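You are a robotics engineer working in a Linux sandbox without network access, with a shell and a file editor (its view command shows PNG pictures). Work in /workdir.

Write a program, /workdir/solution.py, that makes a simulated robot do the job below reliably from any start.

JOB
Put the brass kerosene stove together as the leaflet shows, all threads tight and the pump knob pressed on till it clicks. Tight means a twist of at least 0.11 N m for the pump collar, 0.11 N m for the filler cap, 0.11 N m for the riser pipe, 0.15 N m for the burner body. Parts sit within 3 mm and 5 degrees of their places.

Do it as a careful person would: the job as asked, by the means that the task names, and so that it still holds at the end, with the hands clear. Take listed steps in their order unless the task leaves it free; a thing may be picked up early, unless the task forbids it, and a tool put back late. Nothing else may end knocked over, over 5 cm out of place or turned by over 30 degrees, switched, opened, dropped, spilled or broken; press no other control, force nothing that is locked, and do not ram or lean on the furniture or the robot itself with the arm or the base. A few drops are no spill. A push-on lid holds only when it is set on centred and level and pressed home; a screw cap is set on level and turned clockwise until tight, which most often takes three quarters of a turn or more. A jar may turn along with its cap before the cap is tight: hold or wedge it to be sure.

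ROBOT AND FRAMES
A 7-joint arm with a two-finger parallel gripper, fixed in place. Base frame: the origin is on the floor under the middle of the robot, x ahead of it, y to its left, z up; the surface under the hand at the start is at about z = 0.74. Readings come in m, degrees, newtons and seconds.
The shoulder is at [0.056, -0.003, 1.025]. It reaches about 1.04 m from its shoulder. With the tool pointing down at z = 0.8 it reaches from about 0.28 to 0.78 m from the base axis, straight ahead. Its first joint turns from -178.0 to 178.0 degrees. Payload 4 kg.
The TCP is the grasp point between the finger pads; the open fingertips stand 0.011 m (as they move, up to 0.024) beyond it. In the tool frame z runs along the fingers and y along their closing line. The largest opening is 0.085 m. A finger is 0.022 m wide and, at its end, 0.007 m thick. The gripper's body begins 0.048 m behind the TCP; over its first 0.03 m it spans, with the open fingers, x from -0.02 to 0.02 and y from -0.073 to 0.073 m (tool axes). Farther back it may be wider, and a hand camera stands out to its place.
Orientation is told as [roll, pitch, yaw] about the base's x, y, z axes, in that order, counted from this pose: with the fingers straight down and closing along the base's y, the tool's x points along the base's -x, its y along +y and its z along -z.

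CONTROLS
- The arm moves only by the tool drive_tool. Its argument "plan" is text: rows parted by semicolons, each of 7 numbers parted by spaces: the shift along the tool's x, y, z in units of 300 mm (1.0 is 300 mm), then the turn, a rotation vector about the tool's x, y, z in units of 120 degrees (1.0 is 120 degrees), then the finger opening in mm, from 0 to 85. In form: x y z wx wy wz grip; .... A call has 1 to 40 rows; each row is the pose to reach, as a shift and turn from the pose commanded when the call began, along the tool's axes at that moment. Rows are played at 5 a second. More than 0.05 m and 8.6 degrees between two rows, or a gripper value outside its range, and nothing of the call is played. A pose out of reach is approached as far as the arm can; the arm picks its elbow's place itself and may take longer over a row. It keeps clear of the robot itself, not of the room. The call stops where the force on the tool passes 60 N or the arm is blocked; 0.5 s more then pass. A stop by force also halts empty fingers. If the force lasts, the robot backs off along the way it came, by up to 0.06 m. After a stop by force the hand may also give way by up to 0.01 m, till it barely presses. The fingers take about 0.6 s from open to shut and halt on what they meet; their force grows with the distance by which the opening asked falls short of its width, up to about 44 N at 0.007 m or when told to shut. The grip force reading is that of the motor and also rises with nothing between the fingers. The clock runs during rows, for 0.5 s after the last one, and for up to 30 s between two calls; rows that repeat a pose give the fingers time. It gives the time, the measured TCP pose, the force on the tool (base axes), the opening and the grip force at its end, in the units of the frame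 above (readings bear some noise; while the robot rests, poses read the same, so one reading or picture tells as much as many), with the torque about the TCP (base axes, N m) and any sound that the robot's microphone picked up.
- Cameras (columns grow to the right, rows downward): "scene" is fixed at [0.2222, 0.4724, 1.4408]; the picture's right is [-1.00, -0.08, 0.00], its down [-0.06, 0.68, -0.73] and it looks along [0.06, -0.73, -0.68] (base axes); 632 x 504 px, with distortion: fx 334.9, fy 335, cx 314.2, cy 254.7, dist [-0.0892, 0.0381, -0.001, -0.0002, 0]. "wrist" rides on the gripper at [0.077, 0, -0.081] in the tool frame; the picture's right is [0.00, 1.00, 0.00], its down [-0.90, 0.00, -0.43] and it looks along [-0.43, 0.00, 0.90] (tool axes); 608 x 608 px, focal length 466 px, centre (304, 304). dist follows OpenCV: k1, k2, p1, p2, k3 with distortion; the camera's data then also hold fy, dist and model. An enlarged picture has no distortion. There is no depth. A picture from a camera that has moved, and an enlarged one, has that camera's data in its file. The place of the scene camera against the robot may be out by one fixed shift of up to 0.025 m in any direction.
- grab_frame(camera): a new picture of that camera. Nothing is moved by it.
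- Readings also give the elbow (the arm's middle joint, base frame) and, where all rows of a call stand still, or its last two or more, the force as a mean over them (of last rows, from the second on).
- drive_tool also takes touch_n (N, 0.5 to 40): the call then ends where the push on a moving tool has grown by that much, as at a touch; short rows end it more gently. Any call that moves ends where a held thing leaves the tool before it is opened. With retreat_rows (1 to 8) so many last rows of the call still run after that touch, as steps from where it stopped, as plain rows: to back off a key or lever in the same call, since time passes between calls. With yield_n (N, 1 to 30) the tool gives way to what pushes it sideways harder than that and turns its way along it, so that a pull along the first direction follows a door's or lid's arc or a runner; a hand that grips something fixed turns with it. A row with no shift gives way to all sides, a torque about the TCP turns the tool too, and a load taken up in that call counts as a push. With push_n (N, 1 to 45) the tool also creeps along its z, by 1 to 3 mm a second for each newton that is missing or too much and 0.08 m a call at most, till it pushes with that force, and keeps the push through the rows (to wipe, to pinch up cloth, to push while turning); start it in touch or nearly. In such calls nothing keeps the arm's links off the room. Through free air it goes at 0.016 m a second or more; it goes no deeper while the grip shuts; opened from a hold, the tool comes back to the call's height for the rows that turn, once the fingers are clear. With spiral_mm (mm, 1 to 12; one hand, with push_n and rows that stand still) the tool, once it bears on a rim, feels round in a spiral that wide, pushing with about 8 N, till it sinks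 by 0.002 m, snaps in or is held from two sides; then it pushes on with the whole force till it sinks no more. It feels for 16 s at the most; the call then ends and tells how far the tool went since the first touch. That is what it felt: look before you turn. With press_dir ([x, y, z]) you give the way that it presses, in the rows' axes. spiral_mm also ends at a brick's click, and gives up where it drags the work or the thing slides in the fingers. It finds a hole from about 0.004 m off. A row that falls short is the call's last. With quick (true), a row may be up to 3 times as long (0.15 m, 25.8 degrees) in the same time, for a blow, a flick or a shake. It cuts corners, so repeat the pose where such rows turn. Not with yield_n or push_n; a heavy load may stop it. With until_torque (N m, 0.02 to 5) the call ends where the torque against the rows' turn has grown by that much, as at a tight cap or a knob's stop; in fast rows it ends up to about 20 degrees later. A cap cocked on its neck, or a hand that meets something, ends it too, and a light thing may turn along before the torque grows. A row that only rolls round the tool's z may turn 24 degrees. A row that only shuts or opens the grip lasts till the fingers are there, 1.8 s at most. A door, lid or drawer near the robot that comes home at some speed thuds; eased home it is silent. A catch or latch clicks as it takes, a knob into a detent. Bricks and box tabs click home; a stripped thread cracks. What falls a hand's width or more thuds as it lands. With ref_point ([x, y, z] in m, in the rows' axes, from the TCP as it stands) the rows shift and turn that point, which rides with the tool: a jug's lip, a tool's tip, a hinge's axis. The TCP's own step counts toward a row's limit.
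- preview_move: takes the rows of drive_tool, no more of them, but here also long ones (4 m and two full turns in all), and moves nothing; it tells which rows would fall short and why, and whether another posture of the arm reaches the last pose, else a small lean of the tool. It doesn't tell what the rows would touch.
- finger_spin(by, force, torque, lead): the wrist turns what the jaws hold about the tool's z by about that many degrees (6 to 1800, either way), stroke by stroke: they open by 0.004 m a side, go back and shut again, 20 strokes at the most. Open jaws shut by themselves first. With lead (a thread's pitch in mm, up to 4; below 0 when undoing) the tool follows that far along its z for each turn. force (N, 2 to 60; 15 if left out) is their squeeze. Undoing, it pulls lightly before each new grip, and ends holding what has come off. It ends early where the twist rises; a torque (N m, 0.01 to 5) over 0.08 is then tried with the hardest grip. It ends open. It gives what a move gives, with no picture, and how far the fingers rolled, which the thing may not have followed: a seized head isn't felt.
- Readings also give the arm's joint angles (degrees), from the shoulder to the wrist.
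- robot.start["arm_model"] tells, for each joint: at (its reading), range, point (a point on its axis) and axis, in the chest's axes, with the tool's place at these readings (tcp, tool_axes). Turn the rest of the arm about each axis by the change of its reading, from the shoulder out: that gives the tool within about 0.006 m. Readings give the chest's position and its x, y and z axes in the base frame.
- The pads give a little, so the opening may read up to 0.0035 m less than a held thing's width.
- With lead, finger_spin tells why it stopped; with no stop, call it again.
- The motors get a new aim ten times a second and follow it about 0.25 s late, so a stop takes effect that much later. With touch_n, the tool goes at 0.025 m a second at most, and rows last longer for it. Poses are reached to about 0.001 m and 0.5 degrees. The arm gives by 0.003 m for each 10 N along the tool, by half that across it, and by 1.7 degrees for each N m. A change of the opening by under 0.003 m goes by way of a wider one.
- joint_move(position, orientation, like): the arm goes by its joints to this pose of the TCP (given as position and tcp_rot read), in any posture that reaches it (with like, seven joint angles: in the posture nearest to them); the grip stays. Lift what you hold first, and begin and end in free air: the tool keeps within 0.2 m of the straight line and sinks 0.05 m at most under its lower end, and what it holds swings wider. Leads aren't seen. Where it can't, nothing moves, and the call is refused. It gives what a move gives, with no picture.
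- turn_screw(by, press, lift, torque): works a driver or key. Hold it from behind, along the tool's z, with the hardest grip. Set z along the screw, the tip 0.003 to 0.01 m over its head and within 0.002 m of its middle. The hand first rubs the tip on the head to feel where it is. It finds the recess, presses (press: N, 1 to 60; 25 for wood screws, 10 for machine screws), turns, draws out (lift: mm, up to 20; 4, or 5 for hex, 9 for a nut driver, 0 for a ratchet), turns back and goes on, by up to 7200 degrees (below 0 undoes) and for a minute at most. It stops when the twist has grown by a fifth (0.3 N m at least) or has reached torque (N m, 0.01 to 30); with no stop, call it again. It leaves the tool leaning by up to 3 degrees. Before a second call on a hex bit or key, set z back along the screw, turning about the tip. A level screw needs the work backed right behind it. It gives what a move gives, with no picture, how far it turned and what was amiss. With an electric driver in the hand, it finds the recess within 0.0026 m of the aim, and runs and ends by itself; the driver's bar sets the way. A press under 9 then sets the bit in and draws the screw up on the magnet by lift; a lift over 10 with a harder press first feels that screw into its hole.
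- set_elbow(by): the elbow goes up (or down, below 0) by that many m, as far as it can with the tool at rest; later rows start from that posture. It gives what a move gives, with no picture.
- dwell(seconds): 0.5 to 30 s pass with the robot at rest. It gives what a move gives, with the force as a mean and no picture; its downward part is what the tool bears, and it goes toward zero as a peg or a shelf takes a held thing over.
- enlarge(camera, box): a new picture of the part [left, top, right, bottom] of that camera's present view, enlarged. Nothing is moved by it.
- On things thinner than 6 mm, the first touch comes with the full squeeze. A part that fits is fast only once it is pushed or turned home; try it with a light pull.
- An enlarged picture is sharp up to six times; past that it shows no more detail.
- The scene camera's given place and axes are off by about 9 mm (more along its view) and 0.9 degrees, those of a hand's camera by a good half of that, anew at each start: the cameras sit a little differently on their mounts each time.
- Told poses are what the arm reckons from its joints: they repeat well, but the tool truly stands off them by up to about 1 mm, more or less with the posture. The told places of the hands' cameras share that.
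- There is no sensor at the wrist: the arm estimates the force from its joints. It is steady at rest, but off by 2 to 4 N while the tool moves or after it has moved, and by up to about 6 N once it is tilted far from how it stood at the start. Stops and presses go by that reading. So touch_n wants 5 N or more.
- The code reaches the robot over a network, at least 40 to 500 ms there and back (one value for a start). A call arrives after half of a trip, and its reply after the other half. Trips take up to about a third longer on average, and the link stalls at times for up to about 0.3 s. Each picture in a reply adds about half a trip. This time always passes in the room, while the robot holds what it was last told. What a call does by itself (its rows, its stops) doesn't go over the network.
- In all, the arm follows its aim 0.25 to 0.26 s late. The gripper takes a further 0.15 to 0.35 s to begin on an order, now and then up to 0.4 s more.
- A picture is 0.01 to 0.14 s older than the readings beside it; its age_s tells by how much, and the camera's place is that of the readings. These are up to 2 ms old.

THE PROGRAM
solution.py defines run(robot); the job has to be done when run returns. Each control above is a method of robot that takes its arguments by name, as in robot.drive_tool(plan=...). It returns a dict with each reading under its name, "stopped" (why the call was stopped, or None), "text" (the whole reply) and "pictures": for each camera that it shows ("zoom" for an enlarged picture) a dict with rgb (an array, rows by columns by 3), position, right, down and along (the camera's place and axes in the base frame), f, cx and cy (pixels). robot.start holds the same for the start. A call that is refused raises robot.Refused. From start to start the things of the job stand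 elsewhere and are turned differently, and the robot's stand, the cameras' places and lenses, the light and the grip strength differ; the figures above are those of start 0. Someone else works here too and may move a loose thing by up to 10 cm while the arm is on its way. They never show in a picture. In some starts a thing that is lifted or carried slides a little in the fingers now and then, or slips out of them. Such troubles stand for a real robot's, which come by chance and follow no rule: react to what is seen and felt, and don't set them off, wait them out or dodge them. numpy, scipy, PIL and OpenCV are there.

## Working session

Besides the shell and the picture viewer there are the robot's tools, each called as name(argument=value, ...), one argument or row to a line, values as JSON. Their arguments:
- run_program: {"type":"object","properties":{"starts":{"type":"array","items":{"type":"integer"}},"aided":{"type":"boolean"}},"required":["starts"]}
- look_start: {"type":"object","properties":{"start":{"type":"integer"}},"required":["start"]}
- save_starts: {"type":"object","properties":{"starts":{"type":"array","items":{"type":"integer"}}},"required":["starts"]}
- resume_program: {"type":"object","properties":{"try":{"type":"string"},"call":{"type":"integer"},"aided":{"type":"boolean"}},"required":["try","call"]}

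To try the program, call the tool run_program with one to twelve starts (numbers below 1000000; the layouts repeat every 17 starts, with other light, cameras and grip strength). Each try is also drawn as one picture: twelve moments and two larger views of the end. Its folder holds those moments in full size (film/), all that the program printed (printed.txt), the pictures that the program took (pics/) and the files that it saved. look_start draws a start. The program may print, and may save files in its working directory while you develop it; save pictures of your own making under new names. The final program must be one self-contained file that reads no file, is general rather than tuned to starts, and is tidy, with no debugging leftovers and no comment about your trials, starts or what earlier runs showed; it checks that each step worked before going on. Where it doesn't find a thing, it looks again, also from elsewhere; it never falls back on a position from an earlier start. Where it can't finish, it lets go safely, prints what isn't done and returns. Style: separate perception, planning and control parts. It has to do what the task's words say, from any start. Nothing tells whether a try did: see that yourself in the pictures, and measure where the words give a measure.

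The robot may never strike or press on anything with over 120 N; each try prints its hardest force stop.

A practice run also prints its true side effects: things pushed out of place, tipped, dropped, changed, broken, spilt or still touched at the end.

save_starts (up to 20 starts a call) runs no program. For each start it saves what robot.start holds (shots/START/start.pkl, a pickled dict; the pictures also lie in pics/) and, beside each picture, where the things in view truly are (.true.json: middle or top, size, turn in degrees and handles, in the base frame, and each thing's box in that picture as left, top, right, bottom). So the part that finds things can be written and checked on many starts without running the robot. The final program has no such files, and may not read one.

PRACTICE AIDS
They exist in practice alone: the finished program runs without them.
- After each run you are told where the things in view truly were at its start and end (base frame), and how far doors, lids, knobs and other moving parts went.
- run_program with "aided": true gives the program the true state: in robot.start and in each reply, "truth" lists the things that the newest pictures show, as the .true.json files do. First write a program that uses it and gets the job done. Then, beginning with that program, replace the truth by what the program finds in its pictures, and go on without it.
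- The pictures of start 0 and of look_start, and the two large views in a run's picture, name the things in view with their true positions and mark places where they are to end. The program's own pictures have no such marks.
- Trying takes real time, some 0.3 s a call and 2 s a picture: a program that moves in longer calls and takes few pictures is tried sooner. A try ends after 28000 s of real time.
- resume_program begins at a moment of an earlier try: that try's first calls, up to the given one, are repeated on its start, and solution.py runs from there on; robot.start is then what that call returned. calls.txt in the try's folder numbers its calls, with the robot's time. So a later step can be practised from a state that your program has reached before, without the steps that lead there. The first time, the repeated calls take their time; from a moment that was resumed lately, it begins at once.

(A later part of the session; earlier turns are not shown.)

View /workdir/view/sc0.png

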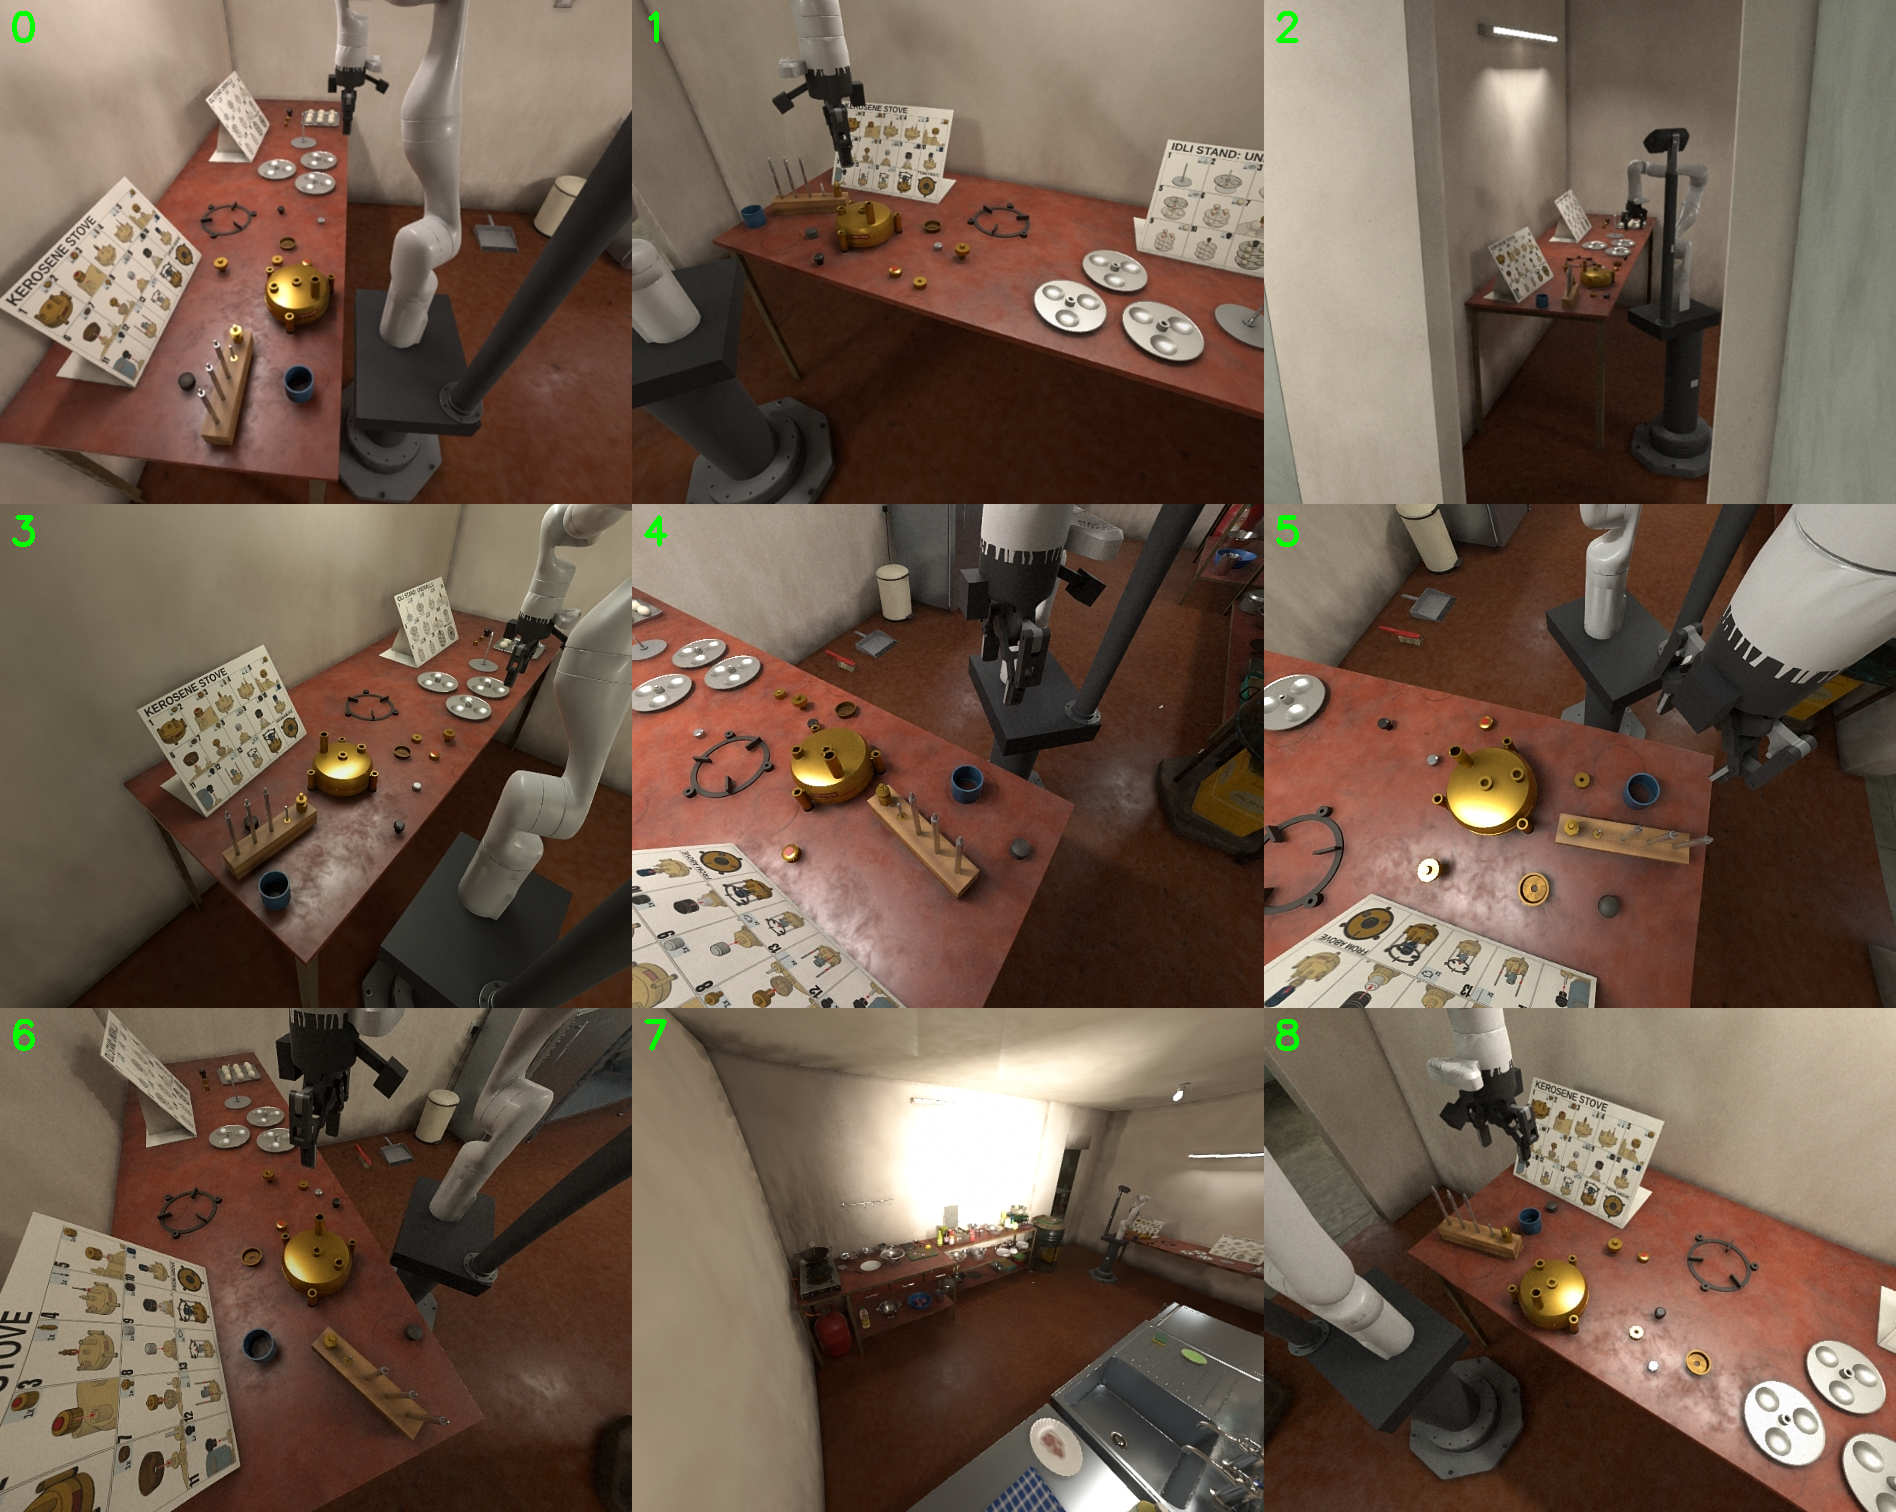

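View /workdir/view/sc1.png

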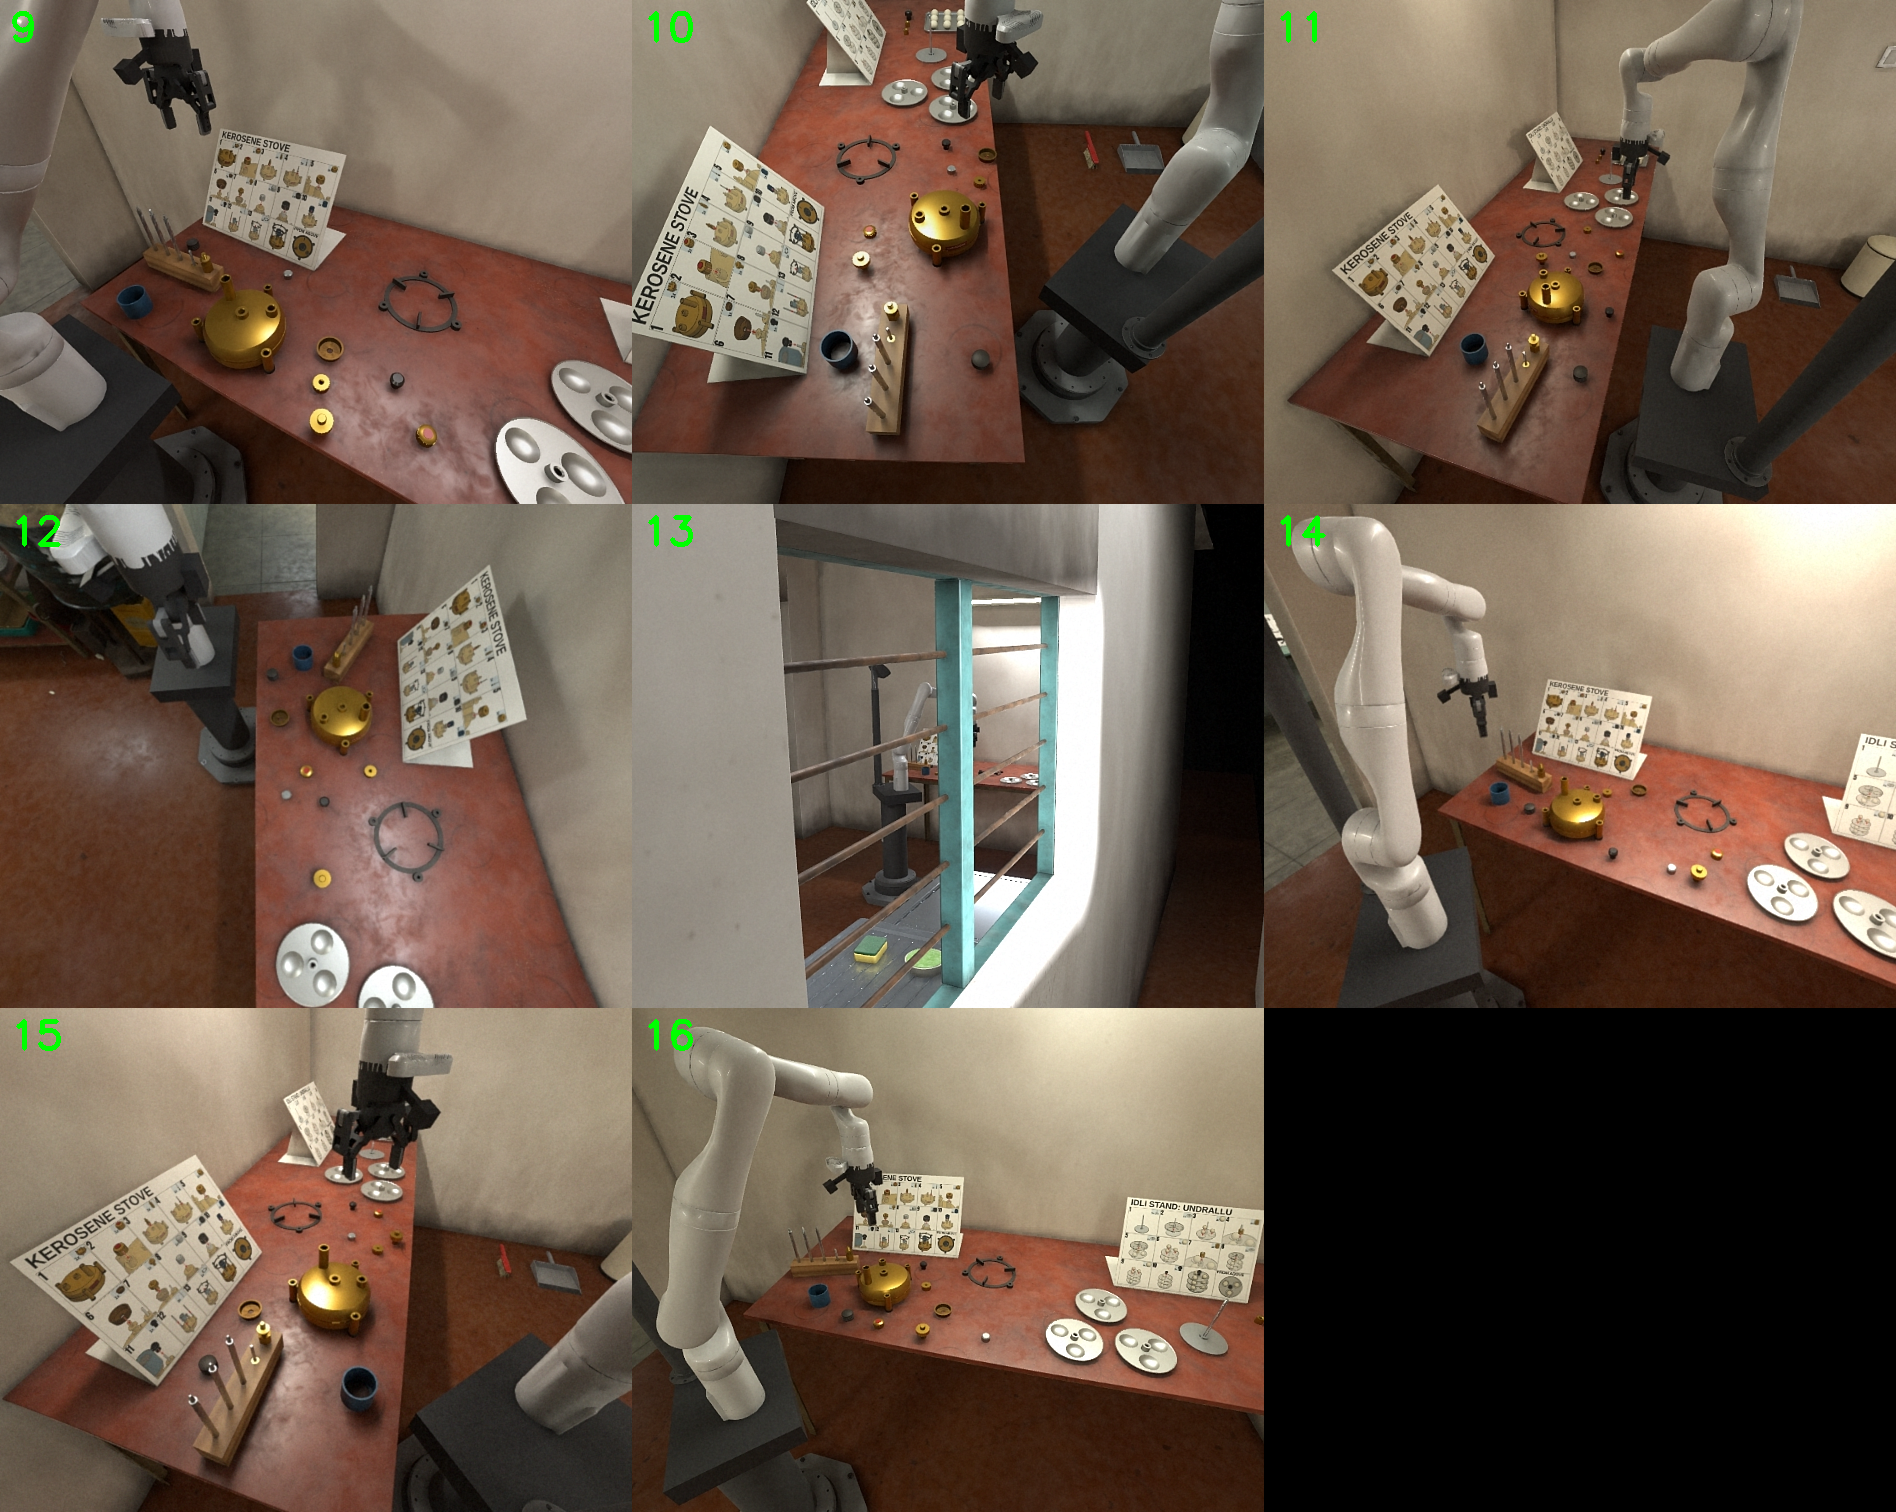

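```bash
cd /workdir; cat > solution.py <<'E'
import numpy as np
from PIL import Image
def run(robot):
    r=robot.enlarge(camera='scene',box=[195,120,355,275])
    print(r['text']); print({k:(v if k!='rgb' else v.shape) for k,v in r['pictures']['zoom'].items()})
    r=robot.joint_move(position=[0.50,-0.02,1.0],orientation=[0,-25,0])
    print(r['text'])
    r=robot.grab_frame(camera='wrist')
    print(r['text'])
    print(r.get('truth'))
    for b in ([100,50,350,300],[260,50,510,300],[100,200,350,450],[260,200,510,450]):
        r=robot.enlarge(camera='wrist',box=b)
    print(r['text']); print({k:(v if k!='rgb' else v.shape) for k,v in r['pictures']['zoom'].items()})
    r=robot.drive_tool(plan='0 0 -0.1 0 0 0 85')
    print(r['text']); print(r.keys(), r['pictures'].keys())
E
```

```text
(no output)
```

run_program(
  starts=[9],
  aided=true,
)

```text
start 9: the program ran to its end; ended at 5 s after 8 calls; force stops 0; side effects: none; picture: runs/003_start9/film.png
truly, at the start (base frame, m): stove tank middle [0.33, -0.191, 0.803], turned 93.0 degrees; pump rod middle [0.399, 0.025, 0.79], turned -87.0 degrees; spirit cup middle [0.364, -0.363, 0.747], turned 2.0 degrees; burner thimble middle [0.511, -0.177, 0.748], turned 44.0 degrees; flame cap middle [0.488, 0.134, 0.752], turned -135.0 degrees; wind shield middle [0.255, 0.079, 0.765], turned 165.0 degrees; stove leg middle [0.397, 0.07, 0.835], turned -87.0 degrees; stove leg middle [0.395, 0.115, 0.835], turned -87.0 degrees; stove leg middle [0.393, 0.16, 0.835], turned -87.0 degrees; pan ring middle [0.575, -0.493, 0.75], turned -143.0 degrees; filler cap middle [0.289, -0.572, 0.75], turned -106.0 degrees; riser pipe middle [0.4, -0.02, 0.809], turned -87.0 degrees; pump collar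 middle [0.291, -0.379, 0.748], turned 13.0 degrees; burner body middle [0.226, -0.412, 0.761], turned 167.0 degrees; pump knob middle [0.355, -0.502, 0.753], turned 132.0 degrees; leaflet middle [0.668, -0.024, 0.873], turned -94.0 degrees
truly, at the end (base frame, m): stove tank middle [0.33, -0.191, 0.803], turned 93.0 degrees; pump rod middle [0.399, 0.025, 0.79], turned -87.0 degrees; spirit cup middle [0.364, -0.363, 0.747], turned 2.0 degrees; burner thimble middle [0.511, -0.177, 0.748], turned 44.0 degrees; flame cap middle [0.488, 0.134, 0.752], turned -135.0 degrees; wind shield middle [0.255, 0.079, 0.765], turned 165.0 degrees; stove leg middle [0.397, 0.07, 0.835], turned -87.0 degrees; stove leg middle [0.395, 0.115, 0.835], turned -87.0 degrees; stove leg middle [0.393, 0.16, 0.835], turned -87.0 degrees; pan ring middle [0.575, -0.493, 0.75], turned -143.0 degrees; filler cap middle [0.289, -0.572, 0.75], turned -106.0 degrees; riser pipe middle [0.4, -0.02, 0.809], turned -87.0 degrees; pump collar middle [0.291, -0.379, 0.748], turned 13.0 degrees; burner body middle [0.226, -0.412, 0.761], turned 167.0 degrees; pump knob middle [0.355, -0.502, 0.753], turned 132.0 degrees; leaflet middle [0.668, -0.024, 0.873], turned -94.0 degrees
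': [0.255, 0.079, 0.765], 'size': [0.061, 0.061, 0.05], 'yaw': 165.0, 'tilt': 0, 'foot_top_z': [0.74, 0.79]}, {'name': 'stove leg', 'centre': [0.397, 0.07, 0.835], 'size': [0.01, 0.01, 0.178], 'yaw': -87.0, 'tilt': 0, 'foot_top_z': [0.746, 0.924]}, {'name': 'stove leg', 'centre': [0.395, 0.115, 0.835], 'size': [0.01, 0.01, 0.178], 'yaw': -87.0, 'tilt': 0, 'foot_top_z': [0.746, 0.924]}, {'name': 'stove leg', 'centre': [0.393, 0.16, 0.835], 'size': [0.01, 0.01, 0.178], 'yaw': -87.0, 'tilt': 0, 'foot_top_z': [0.746, 0.924]}, {'name': 'pan ring', 'centre': [0.575, -0.493, 0.75], 'size': [0.185, 0.19, 0.02], 'yaw': -143.0, 'tilt': 0, 'foot_top_z': [0.74, 0.76]}, {'name': 'filler cap', 'centre': [0.289, -0.572, 0.75], 'size': [0.031, 0.03, 0.02], 'yaw': -106.0, 'tilt': 0, 'foot_top_z': [0.74, 0.759]}, {'name': 'riser pipe', 'centre': [0.4, -0.02, 0.809], 'size': [0.026, 0.024, 0.063], 'yaw': -87.0, 'tilt': 0, 'foot_top_z': [0.778, 0.841]}, {'name': 'pump collar', 'centre': [0.291, -0.379, 0.748], 'size': [0.031, 0.03, 0.016], 'yaw': 13.0, 'tilt': 0, 'foot_top_z': [0.74, 0.756]}, {'name': 'burner body', 'centre': [0.226, -0.412, 0.761], 'size': [0.038, 0.038, 0.043], 'yaw': 167.0, 'tilt': 0, 'foot_top_z': [0.74, 0.783]}, {'name': 'pump knob', 'centre': [0.355, -0.502, 0.753], 'size': [0.026, 0.026, 0.027], 'yaw': 132.0, 'tilt': 0, 'foot_top_z': [0.74, 0.767]}, {'name': 'leaflet', 'centre': [0.668, -0.024, 0.873], 'size': [0.42, 0.193, 0.265], 'yaw': -94.0, 'tilt': 0, 'foot_top_z': [0.74, 1.005]}]
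2.43 times; it has an f, cx and cy of its own
{'position': array([ 0.3954, -0.0202,  1.0417]), 'right': array([3.e-03, 1.e+00, 3.e-04]), 'down': array([ 0.637 , -0.0022,  0.7709]), 'along': array([ 0.7708, -0.0022, -0.637 ]), 'f': 1132.8, 'cx': 107.0, 'cy': 252.9, 'age_s': 0.019, 'rgb': (608, 608, 3)}
time: 4.5
position: [0.4869, -0.0202, 1.0271]
tcp_rot: [0.0, -25.0, -0.3]
ft_force: [-4.7, 0.3, -2.5]
ft_torque: [0.08, -0.78, 0.04]
grip_width: 0.0852
gripper_force: 0.0
joint angles: [112.8, -49.3, 65.9, 115.5, 65.3, 76.8, 119.9]
elbow: [0.1911, -0.2869, 1.3041]
joints allow a turn about the tool's z of: [360.0, -60.0]
chest position: [0.0001, 0.0001, 1.025]
chest axes: [[1.0, 0.0, 0.0], [0.0, 1.0, 0.0], [0.0, 0.0, 1.0]]
dict_keys(['stopped', 'text', 'time', 'position', 'tcp_rot', 'ft_force', 'ft_torque', 'grip_width', 'gripper_force', 'joint angles', 'elbow', "joints allow a turn about the tool's z of", 'chest position', 'chest axes', 'truth', 'pictures']) dict_keys([])
```

```bash
cd /workdir; ls -R runs/003_start9; cat runs/003_start9/calls.txt; head -c 2500 runs/003_start9/printed.txt; python3 -c "
from PIL import Image
import glob,numpy as np
f=sorted(glob.glob('runs/003_start9/pics/*zoom*.png'));print(f)
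a=[np.array(Image.open(x).convert('RGB').resize((800,800))) for x in f[1:]]
Image.fromarray(np.vstack([np.hstack(a[:2]),np.hstack(a[2:])])).save('view/a.png')"
```

```text
runs/003_start9:
calls.txt
film
film.png
pics
printed.txt
solution.py

runs/003_start9/film:
00_0s.png
01_0s.png
02_0s.png
03_0s.png
04_0s.png
05_0s.png
06_5s.png
07_5s.png
08_5s.png
09_5s.png
10_5s.png
11_5s.png

runs/003_start9/pics:
000_scene.json
000_scene.png
000_wrist.json
000_wrist.png
001_zoom.json
001_zoom.png
003_wrist.json
003_wrist.png
004_zoom.json
004_zoom.png
005_zoom.json
005_zoom.png
006_zoom.json
006_zoom.png
007_zoom.json
007_zoom.png
1 0.1 s enlarge
2 2.5 s joint_move
3 2.7 s grab_frame
4 2.9 s enlarge
5 3.1 s enlarge
6 3.4 s enlarge
7 3.6 s enlarge
8 4.5 s drive_tool
3.17 times; it has an f, cx and cy of its own
{'position': array([ 0.0758, -0.4871,  1.2821]), 'right': array([ 0.4455, -0.8953,  0.    ]), 'down': array([-0.5781, -0.2877, -0.7635]), 'along': array([ 0.6836,  0.3402, -0.6458]), 'f': 918.1, 'cx': 444.5, 'cy': 438.9, 'age_s': 0.037, 'rgb': (504, 632, 3)}
time: 2.5
position: [0.5005, -0.0196, 1.0004]
tcp_rot: [0.0, -25.0, -0.2]
ft_force: [-4.2, -1.0, -3.8]
ft_torque: [0.17, -0.82, 0.18]
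grip_width: 0.0852
gripper_force: 0.0
joint angles: [115.5, -51.3, 70.5, 117.0, 69.3, 74.5, 117.9]
elbow: [0.208, -0.289, 1.293]
chest position: [0.0001, 0.0001, 1.025]
chest axes: [[1.0, 0.0, 0.0], [0.0, 1.0, 0.0], [0.0, 0.0, 1.0]]
taken
[{'name': 'stove tank', 'centre': [0.33, -0.191, 0.803], 'size': [0.185, 0.187, 0.125], 'yaw': 93.0, 'tilt': 0, 'foot_top_z': [0.74, 0.865]}, {'name': 'pump rod', 'centre': [0.399, 0.025, 0.79], 'size': [0.016, 0.016, 0.088], 'yaw': -87.0, 'tilt': 0, 'foot_top_z': [0.746, 0.834]}, {'name': 'spirit cup', 'centre': [0.364, -0.363, 0.747], 'size': [0.054, 0.054, 0.015], 'yaw': 2.0, 'tilt': 0, 'foot_top_z': [0.74, 0.755]}, {'name': 'burner thimble', 'centre': [0.511, -0.177, 0.748], 'size': [0.024, 0.024, 0.016], 'yaw': 44.0, 'tilt': 0, 'foot_top_z': [0.74, 0.756]}, {'name': 'flame cap', 'centre': [0.488, 0.134, 0.752], 'size': [0.034, 0.034, 0.024], 'yaw': -135.0, 'tilt': 0, 'foot_top_z': [0.74, 0.763]}, {'name': 'wind shield', 'centre': [0.255, 0.079, 0.765], 'size': [0.061, 0.061, 0.05], 'yaw': 165.0, 'tilt': 0, 'foot_top_z': [0.74, 0.79]}, {'name': 'stove leg', 'centre': [0.397, 0.07, 0.835], 'size': [0.01, 0.01, 0.178], 'yaw': -87.0, 'tilt': 0, 'foot_top_z': [0.746, 0.924]}, {'name': 'stove leg', 'centre': [0.395, 0.115, 0.835], 'size': [0.01, 0.01, 0.178], 'yaw': -87.0, 'tilt': 0, 'foot_top_z': [0.746, 0.924]}, {'name': 'stove leg', 'centre': [0.393, 0.16, 0.835], 'size': [0.01, 0.01, 0.178], 'yaw': -87.0, 'tilt': 0, 'foot_top_z': [0.746, 0.924]}, {'name': 'pan ring', 'centre': [0.575, -0.493, 0.75], 'size': [0.185, 0.19, 0.02], 'yaw': -143.0, 'tilt': 0, 'foot_top_z': [0.74, 0.76]}, {'name': 'filler cap', 'centre': [0.289, -0.572, 0.75], 'size': [0.031, 0.03, 0.02], 'yaw': -106.0, 'tilt': 0, 'foot_top_z': [0.74, 0.759]}, {'name': 'riser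 pipe', 'centre': [0.4, -0.02, 0.809], 'size': [0.026, 0.024, 0.063], 'yaw': -87.0, 'tilt': 0, 'foot_top_z': [0.778, 0.841]}, {'name': 'pump collar', 'centre': [0.291, -0.379, 0.748], 'size': [0.031, 0.03, 0.016], 'yaw': 13.0, 'tilt': 0, 'foot_top_z': [0.74,['runs/003_start9/pics/001_zoom.png', 'runs/003_start9/pics/004_zoom.png', 'runs/003_start9/pics/005_zoom.png', 'runs/003_start9/pics/006_zoom.png', 'runs/003_start9/pics/007_zoom.png']
```

View /workdir/view/a.png

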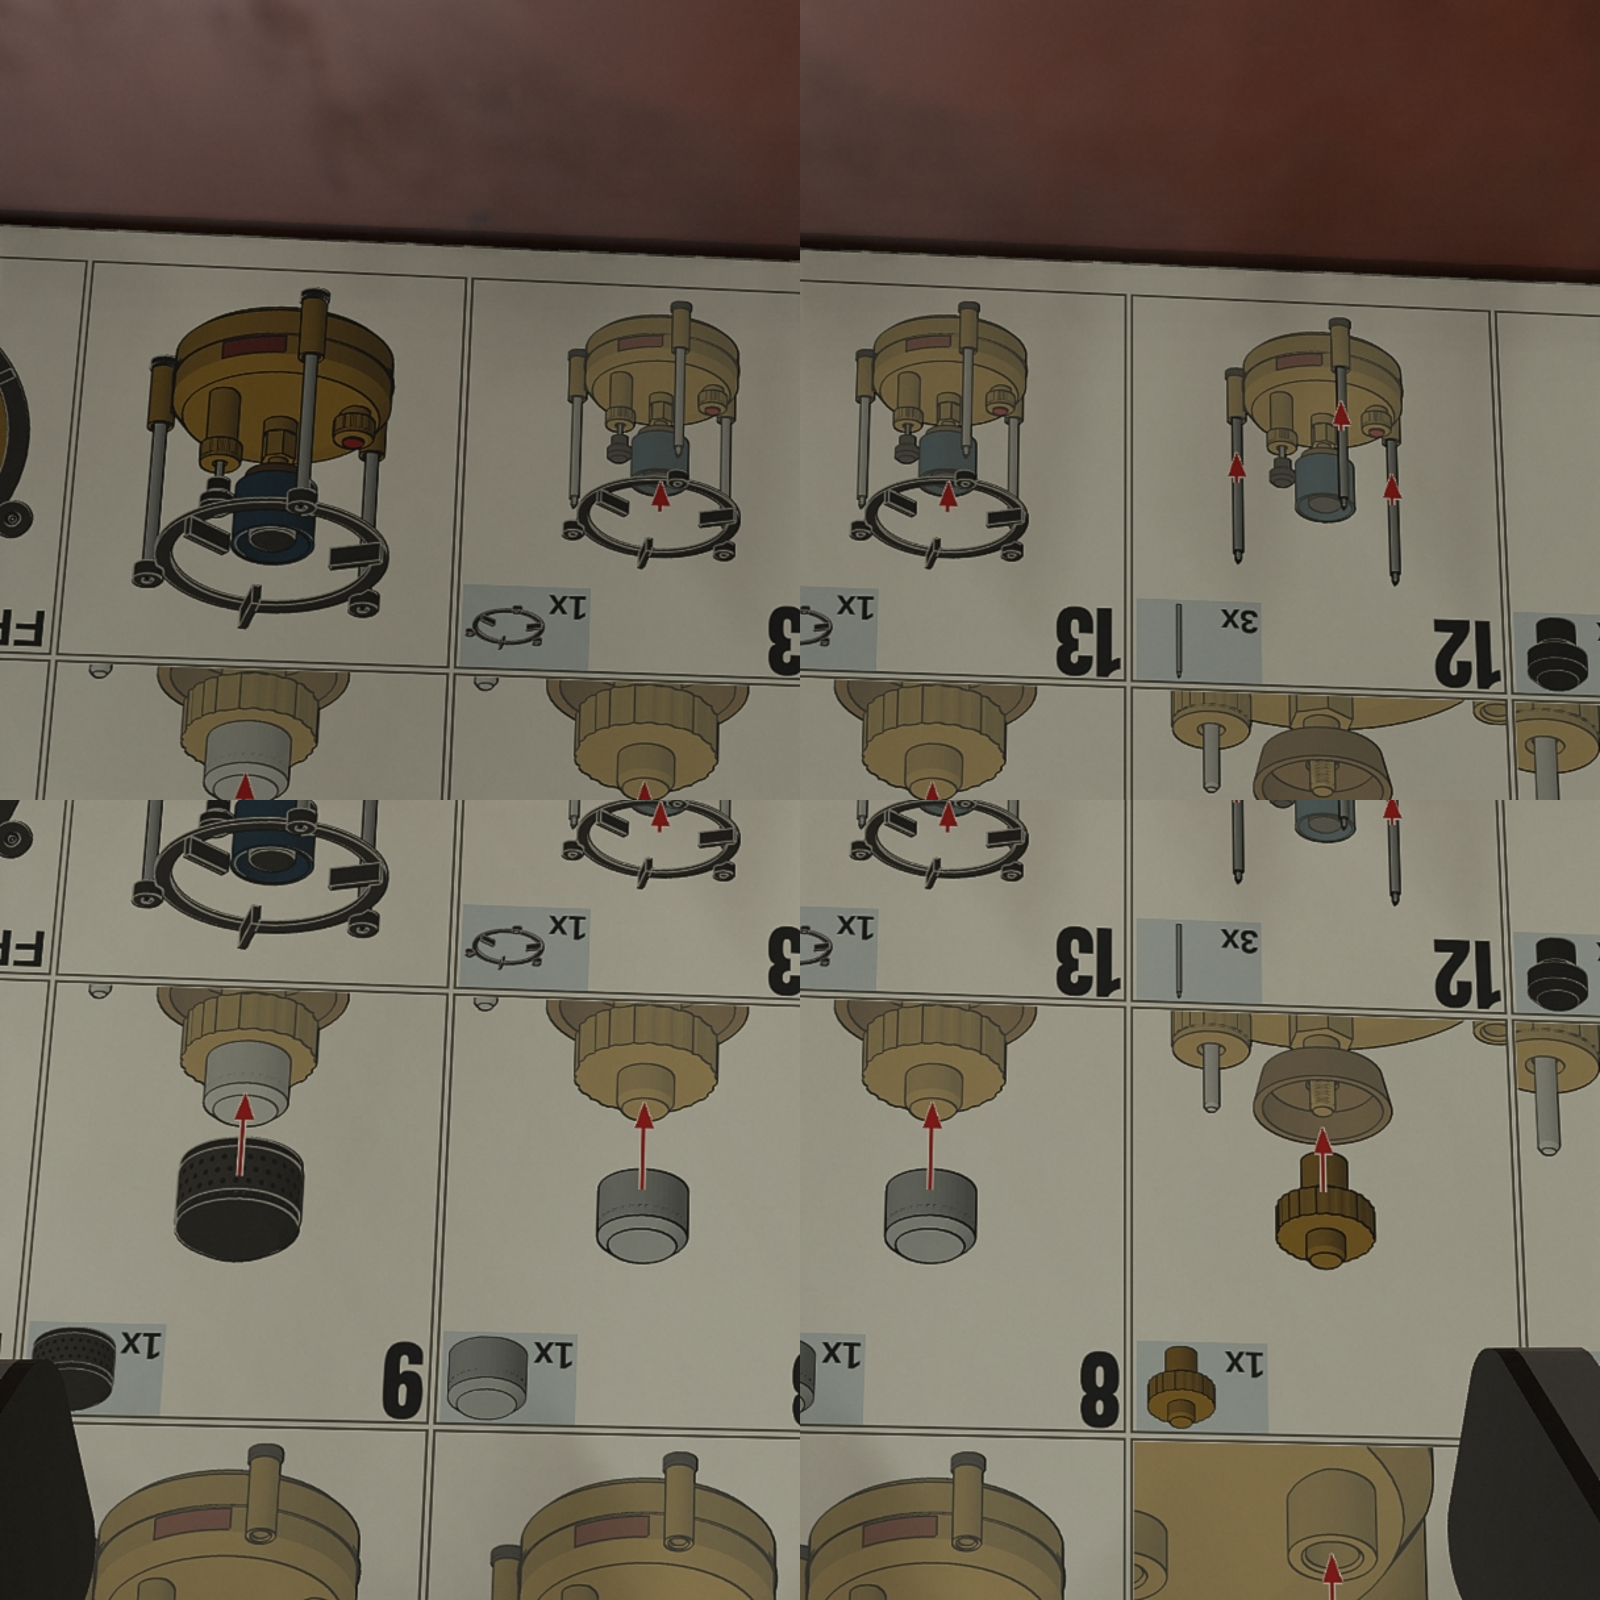

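```bash
cd /workdir; cat > solution.py <<'E'
import numpy as np
from PIL import Image
def run(robot):
    r=robot.joint_move(position=[0.42,-0.01,1.12],orientation=[0,-30,-4])
    print(r['text'])
    r=robot.grab_frame(camera='wrist')
    for y in (20,180):
      for x in (40,205,370):
        r=robot.enlarge(camera='wrist',box=[x,y,x+200,y+200])
E
```

```text
(no output)
```

run_program(
  starts=[9],
  aided=true,
)

```text
start 9: the program ran to its end; ended at 4 s after 8 calls; force stops 0; side effects: none; picture: runs/004_start9/film.png
truly, at the start (base frame, m): stove tank middle [0.33, -0.191, 0.803], turned 93.0 degrees; pump rod middle [0.399, 0.025, 0.79], turned -87.0 degrees; spirit cup middle [0.364, -0.363, 0.747], turned 2.0 degrees; burner thimble middle [0.511, -0.177, 0.748], turned 44.0 degrees; flame cap middle [0.488, 0.134, 0.752], turned -135.0 degrees; wind shield middle [0.255, 0.079, 0.765], turned 165.0 degrees; stove leg middle [0.397, 0.07, 0.835], turned -87.0 degrees; stove leg middle [0.395, 0.115, 0.835], turned -87.0 degrees; stove leg middle [0.393, 0.16, 0.835], turned -87.0 degrees; pan ring middle [0.575, -0.493, 0.75], turned -143.0 degrees; filler cap middle [0.289, -0.572, 0.75], turned -106.0 degrees; riser pipe middle [0.4, -0.02, 0.809], turned -87.0 degrees; pump collar middle [0.291, -0.379, 0.748], turned 13.0 degrees; burner body middle [0.226, -0.412, 0.761], turned 167.0 degrees; pump knob middle [0.355, -0.502, 0.753], turned 132.0 degrees; leaflet middle [0.668, -0.024, 0.873], turned -94.0 degrees
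truly, at the end (base frame, m): stove tank middle [0.33, -0.191, 0.803], turned 93.0 degrees; pump rod middle [0.399, 0.025, 0.79], turned -87.0 degrees; spirit cup middle [0.364, -0.363, 0.747], turned 2.0 degrees; burner thimble middle [0.511, -0.177, 0.748], turned 44.0 degrees; flame cap middle [0.488, 0.134, 0.752], turned -135.0 degrees; wind shield middle [0.255, 0.079, 0.765], turned 165.0 degrees; stove leg middle [0.397, 0.07, 0.835], turned -87.0 degrees; stove leg middle [0.395, 0.115, 0.835], turned -87.0 degrees; stove leg middle [0.393, 0.16, 0.835], turned -87.0 degrees; pan ring middle [0.575, -0.493, 0.75], turned -143.0 degrees; filler cap middle [0.289, -0.572, 0.75], turned -106.0 degrees; riser pipe middle [0.4, -0.02, 0.809], turned -87.0 degrees; pump collar middle [0.291, -0.379, 0.748], turned 13.0 degrees; burner body middle [0.226, -0.412, 0.761], turned 167.0 degrees; pump knob middle [0.355, -0.502, 0.753], turned 132.0 degrees; peg block middle [0.397, 0.07, 0.764], turned 93.0 degrees
time: 2.6
position: [0.4208, -0.0103, 1.1198]
tcp_rot: [0.2, -29.8, -4.2]
ft_force: [-4.2, -1.3, -3.9]
ft_torque: [0.2, -0.83, 0.24]
grip_width: 0.0852
gripper_force: 0.0
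joint angles: [86.0, -33.6, 45.0, 113.6, 46.4, 72.4, 126.9]
elbow: [0.051, -0.229, 1.378]
chest position: [0.0001, 0.0001, 1.025]
chest axes: [[1.0, 0.0, 0.0], [0.0, 1.0, 0.0], [0.0, 0.0, 1.0]]
```

```bash
cd /workdir; python3 -c "
from PIL import Image
import glob,numpy as np
f=sorted(glob.glob('runs/004_start9/pics/*zoom*.png'));print(f)
im=Image.new('RGB',(530*3,360*3))
i=0
for y in (20,180):
  for x in (40,205,370):
    im.paste(Image.open(f[i]).resize((600,600)),((x-40)*3,(y-20)*3));i+=1
im.rotate(180).point(lambda v:min(255,v*1.5)).save('view/a.png')"
```

```text
['runs/004_start9/pics/003_zoom.png', 'runs/004_start9/pics/004_zoom.png', 'runs/004_start9/pics/005_zoom.png', 'runs/004_start9/pics/006_zoom.png', 'runs/004_start9/pics/007_zoom.png', 'runs/004_start9/pics/008_zoom.png']
```

View /workdir/view/a.png

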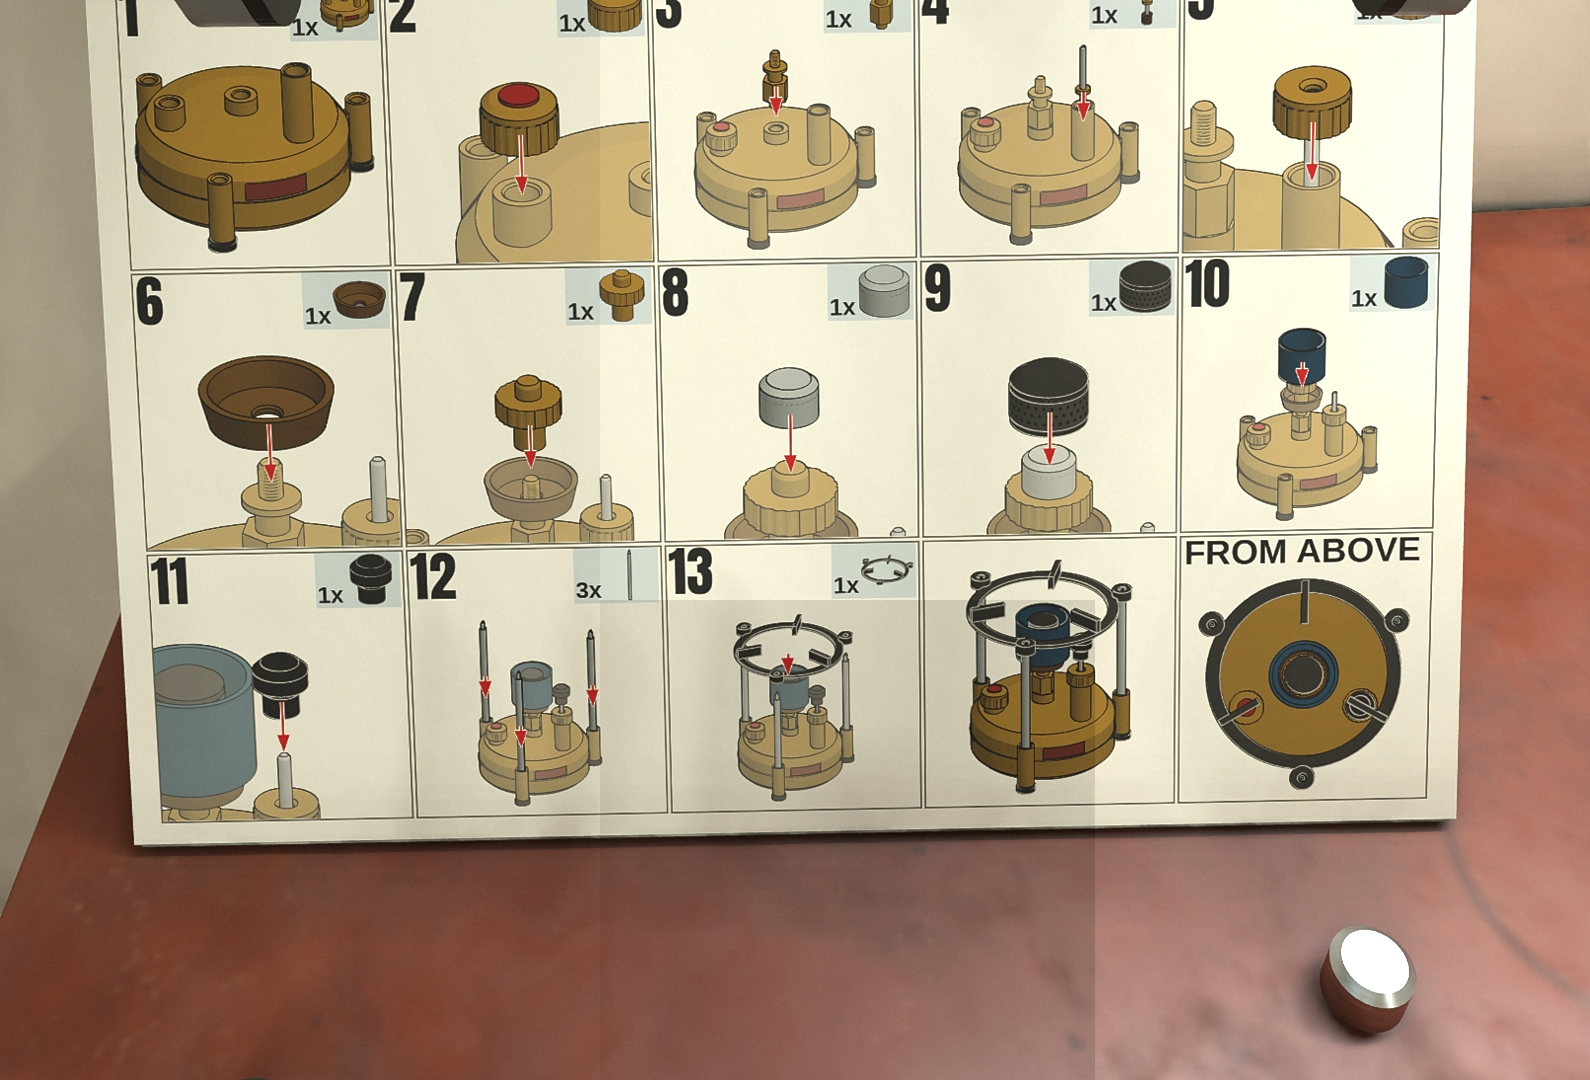

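```bash
cd /workdir; cat > dev/lib0.py <<'E'
import numpy as np, math, pickle, time, os
from scipy.spatial.transform import Rotation as Rot
R0=np.diag([-1.,1.,-1.])
def rot(yaw,tilt=0.0,roll=0.0):
    return Rot.from_euler('xyz',[roll,tilt,yaw],degrees=True).as_matrix()@R0
def rpy(R): return Rot.from_matrix(R@R0.T).as_euler('xyz',degrees=True)
class Arm:
    def __init__(s,robot):
        s.robot=robot; s.r=robot.start; s.grip=85; s.n=0; s.shots=[]; s.truth=robot.start.get('truth')
        if s.r.get('gripper_force',0)>8: s.grip=0
        elif 'grip_width' in s.r: s.grip=min(85,s.r['grip_width']*1000)
    def call(s,name,quiet=False,**k):
        t=time.time()
        r=getattr(s.robot,name)(**k); s.n+=1
        if 'position' in r: s.r=r
        if r.get('truth'): s.truth=r['truth']
        if not quiet:
            ex=[l for l in r['text'].split('\n') if l.split(':')[0] not in ('time','position','tcp_rot','ft_force','ft_torque','grip_width','gripper_force','joint angles','elbow','chest position','chest axes')]
            print(s.n,name,f"{time.time()-t:.1f}s",*[r.get(x) for x in ('time','position','tcp_rot','ft_force','ft_torque','grip_width','gripper_force','joint angles')],ex)
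        return r
    @property
    def p(s): return np.array(s.r['position'])
    @property
    def R(s): return Rot.from_euler('xyz',s.r['tcp_rot'],degrees=True).as_matrix()@R0
    def move(s,p=None,R=None,grip=None,step=0.04,ang=8.0,hold=0,quiet=False,**k):
        if grip is not None: s.grip=grip
        d=np.zeros(3) if p is None else s.R.T@(np.array(p)-s.p)
        w=np.zeros(3) if R is None else np.degrees(Rot.from_matrix(s.R.T@R).as_rotvec())
        return s.rel(d,w,step,ang,hold,quiet,**k)
    def rel(s,d,w=(0,0,0),step=0.04,ang=8.0,hold=0,quiet=False,**k):
        d=np.array(d,float);w=np.array(w,float)
        n=max(1,math.ceil(max(np.linalg.norm(d)/step,np.linalg.norm(w)/ang)-1e-9)); n=min(n,40-hold)
        fr=[(i+1)/n for i in range(n)]+[1]*hold
        plan=';'.join(' '.join(f'{v:.6f}' for v in [*(d*f/0.3),*(w*f/120),s.grip]) for f in fr)
        return s.call('drive_tool',quiet=quiet,plan=plan,**k)
    def jm(s,p,R,like=None):
        if like is None:
            az=math.degrees(math.atan2(p[1],p[0]-0.06)); y=rpy(R)[2]
            like=[az,25,0,90,0,70,(y-az)%360-180]
        return s.call('joint_move',position=[float(v) for v in p],orientation=[float(v) for v in rpy(R)],like=[float(v) for v in like])
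    def cam(s):
        R=s.R; a=math.atan2(0.4314,0.9022)
        return s.p+R@[0.0779,0,-0.0818], R@np.array([[0,1,0],[-math.cos(a),0,-math.sin(a)],[-math.sin(a),0,math.cos(a)]]).T
    def shot(s,tag,at=None,size=None,camera='wrist'):
        if at is None:
            r=s.call('grab_frame',quiet=True,camera=camera); pic=r['pictures'][camera]
        else:
            if camera=='wrist':
                c,A=s.cam(); q=A.T@(np.array(at)-c); u=304+465.8*q[:2]/q[2]; h=max(51,465.8*size/2/q[2]); W=H=608
            else:
                P=s.scene; A=np.array([P['right'],P['down'],P['along']]).T; q=A.T@(np.array(at)-P['position']); u=np.array([P['cx'],P['cy']])+P['f']*q[:2]/q[2]; h=max(42,P['f']*size/2/q[2]);W,H=632,504
            h=min(h,H/2);u=np.clip(u,h,[W-h,H-h])
            r=s.call('enlarge',quiet=True,camera=camera,box=[int(u[0]-h),int(u[1]-h),int(u[0]+h),int(u[1]+h)]); pic=r['pictures']['zoom']
        print(s.n,'shot',tag)
        s.shots.append(dict(tag=tag,n=s.n,pic={k:v for k,v in pic.items() if k!='rgb'},p=s.p,R=s.R,q=s.r['joint angles'],w=s.r['grip_width'],truth=r.get('truth')))
        pickle.dump(s.shots,open('shots.pkl','wb'))
        return pic
    def thing(s,name,i=0):
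        return [t for t in s.truth if t['name']==name][i]
E
cat > dev/e1.py <<'E'
def run(robot):
    print(os.getcwd(), os.path.exists('/workdir/dev/lib0.py'))
    a=Arm(robot)
    T={}
    for t in a.truth: T.setdefault(t['name'],t)
    c=np.array(T['stove tank']['centre'])
    a.jm([c[0],c[1],1.1],rot(150))
    a.shot('tank_hi')
    for yaw in (150,240,310,240,150,60,-10,60):
        a.move([c[0],c[1],0.97],rot(yaw),hold=1)
        a.shot(f'tank{yaw}')
    a.move([c[0],c[1],0.97],rot(90))
    def view(c,R,dist=0.07):
        return np.array(c)-R[:,2]*dist
    R=rot(90,-35); a.move(view(c,R,0.18),R,hold=1); a.shot('tankside'); a.shot('tanksidez',c,0.22)
    a.move([c[0],c[1],1.0],rot(120))
    for n in ('spirit cup','pump collar','burner body','pump knob','filler cap','pan ring','burner thimble','flame cap','wind shield','riser pipe','pump rod','stove leg'):
        c=np.array(T[n]['centre']); sz=max(T[n]['size'])*1.5
        if n=='stove leg': c[2]=0.915; sz=0.04
        yaw=math.degrees(math.atan2(c[1],c[0]-0.06))+180
        z={'pan ring':0.92,'flame cap':0.95,'riser pipe':0.95,'pump rod':0.95,'stove leg':0.97}.get(n,0.86)
        a.move([c[0],c[1],1.0],rot(yaw))
        a.move([c[0],c[1],z],rot(yaw),hold=1)
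        a.shot(n,c,sz)
        a.move([c[0],c[1],1.0],rot(yaw))
E
cat dev/lib0.py dev/e1.py > solution.py
```

```text
(no output)
```

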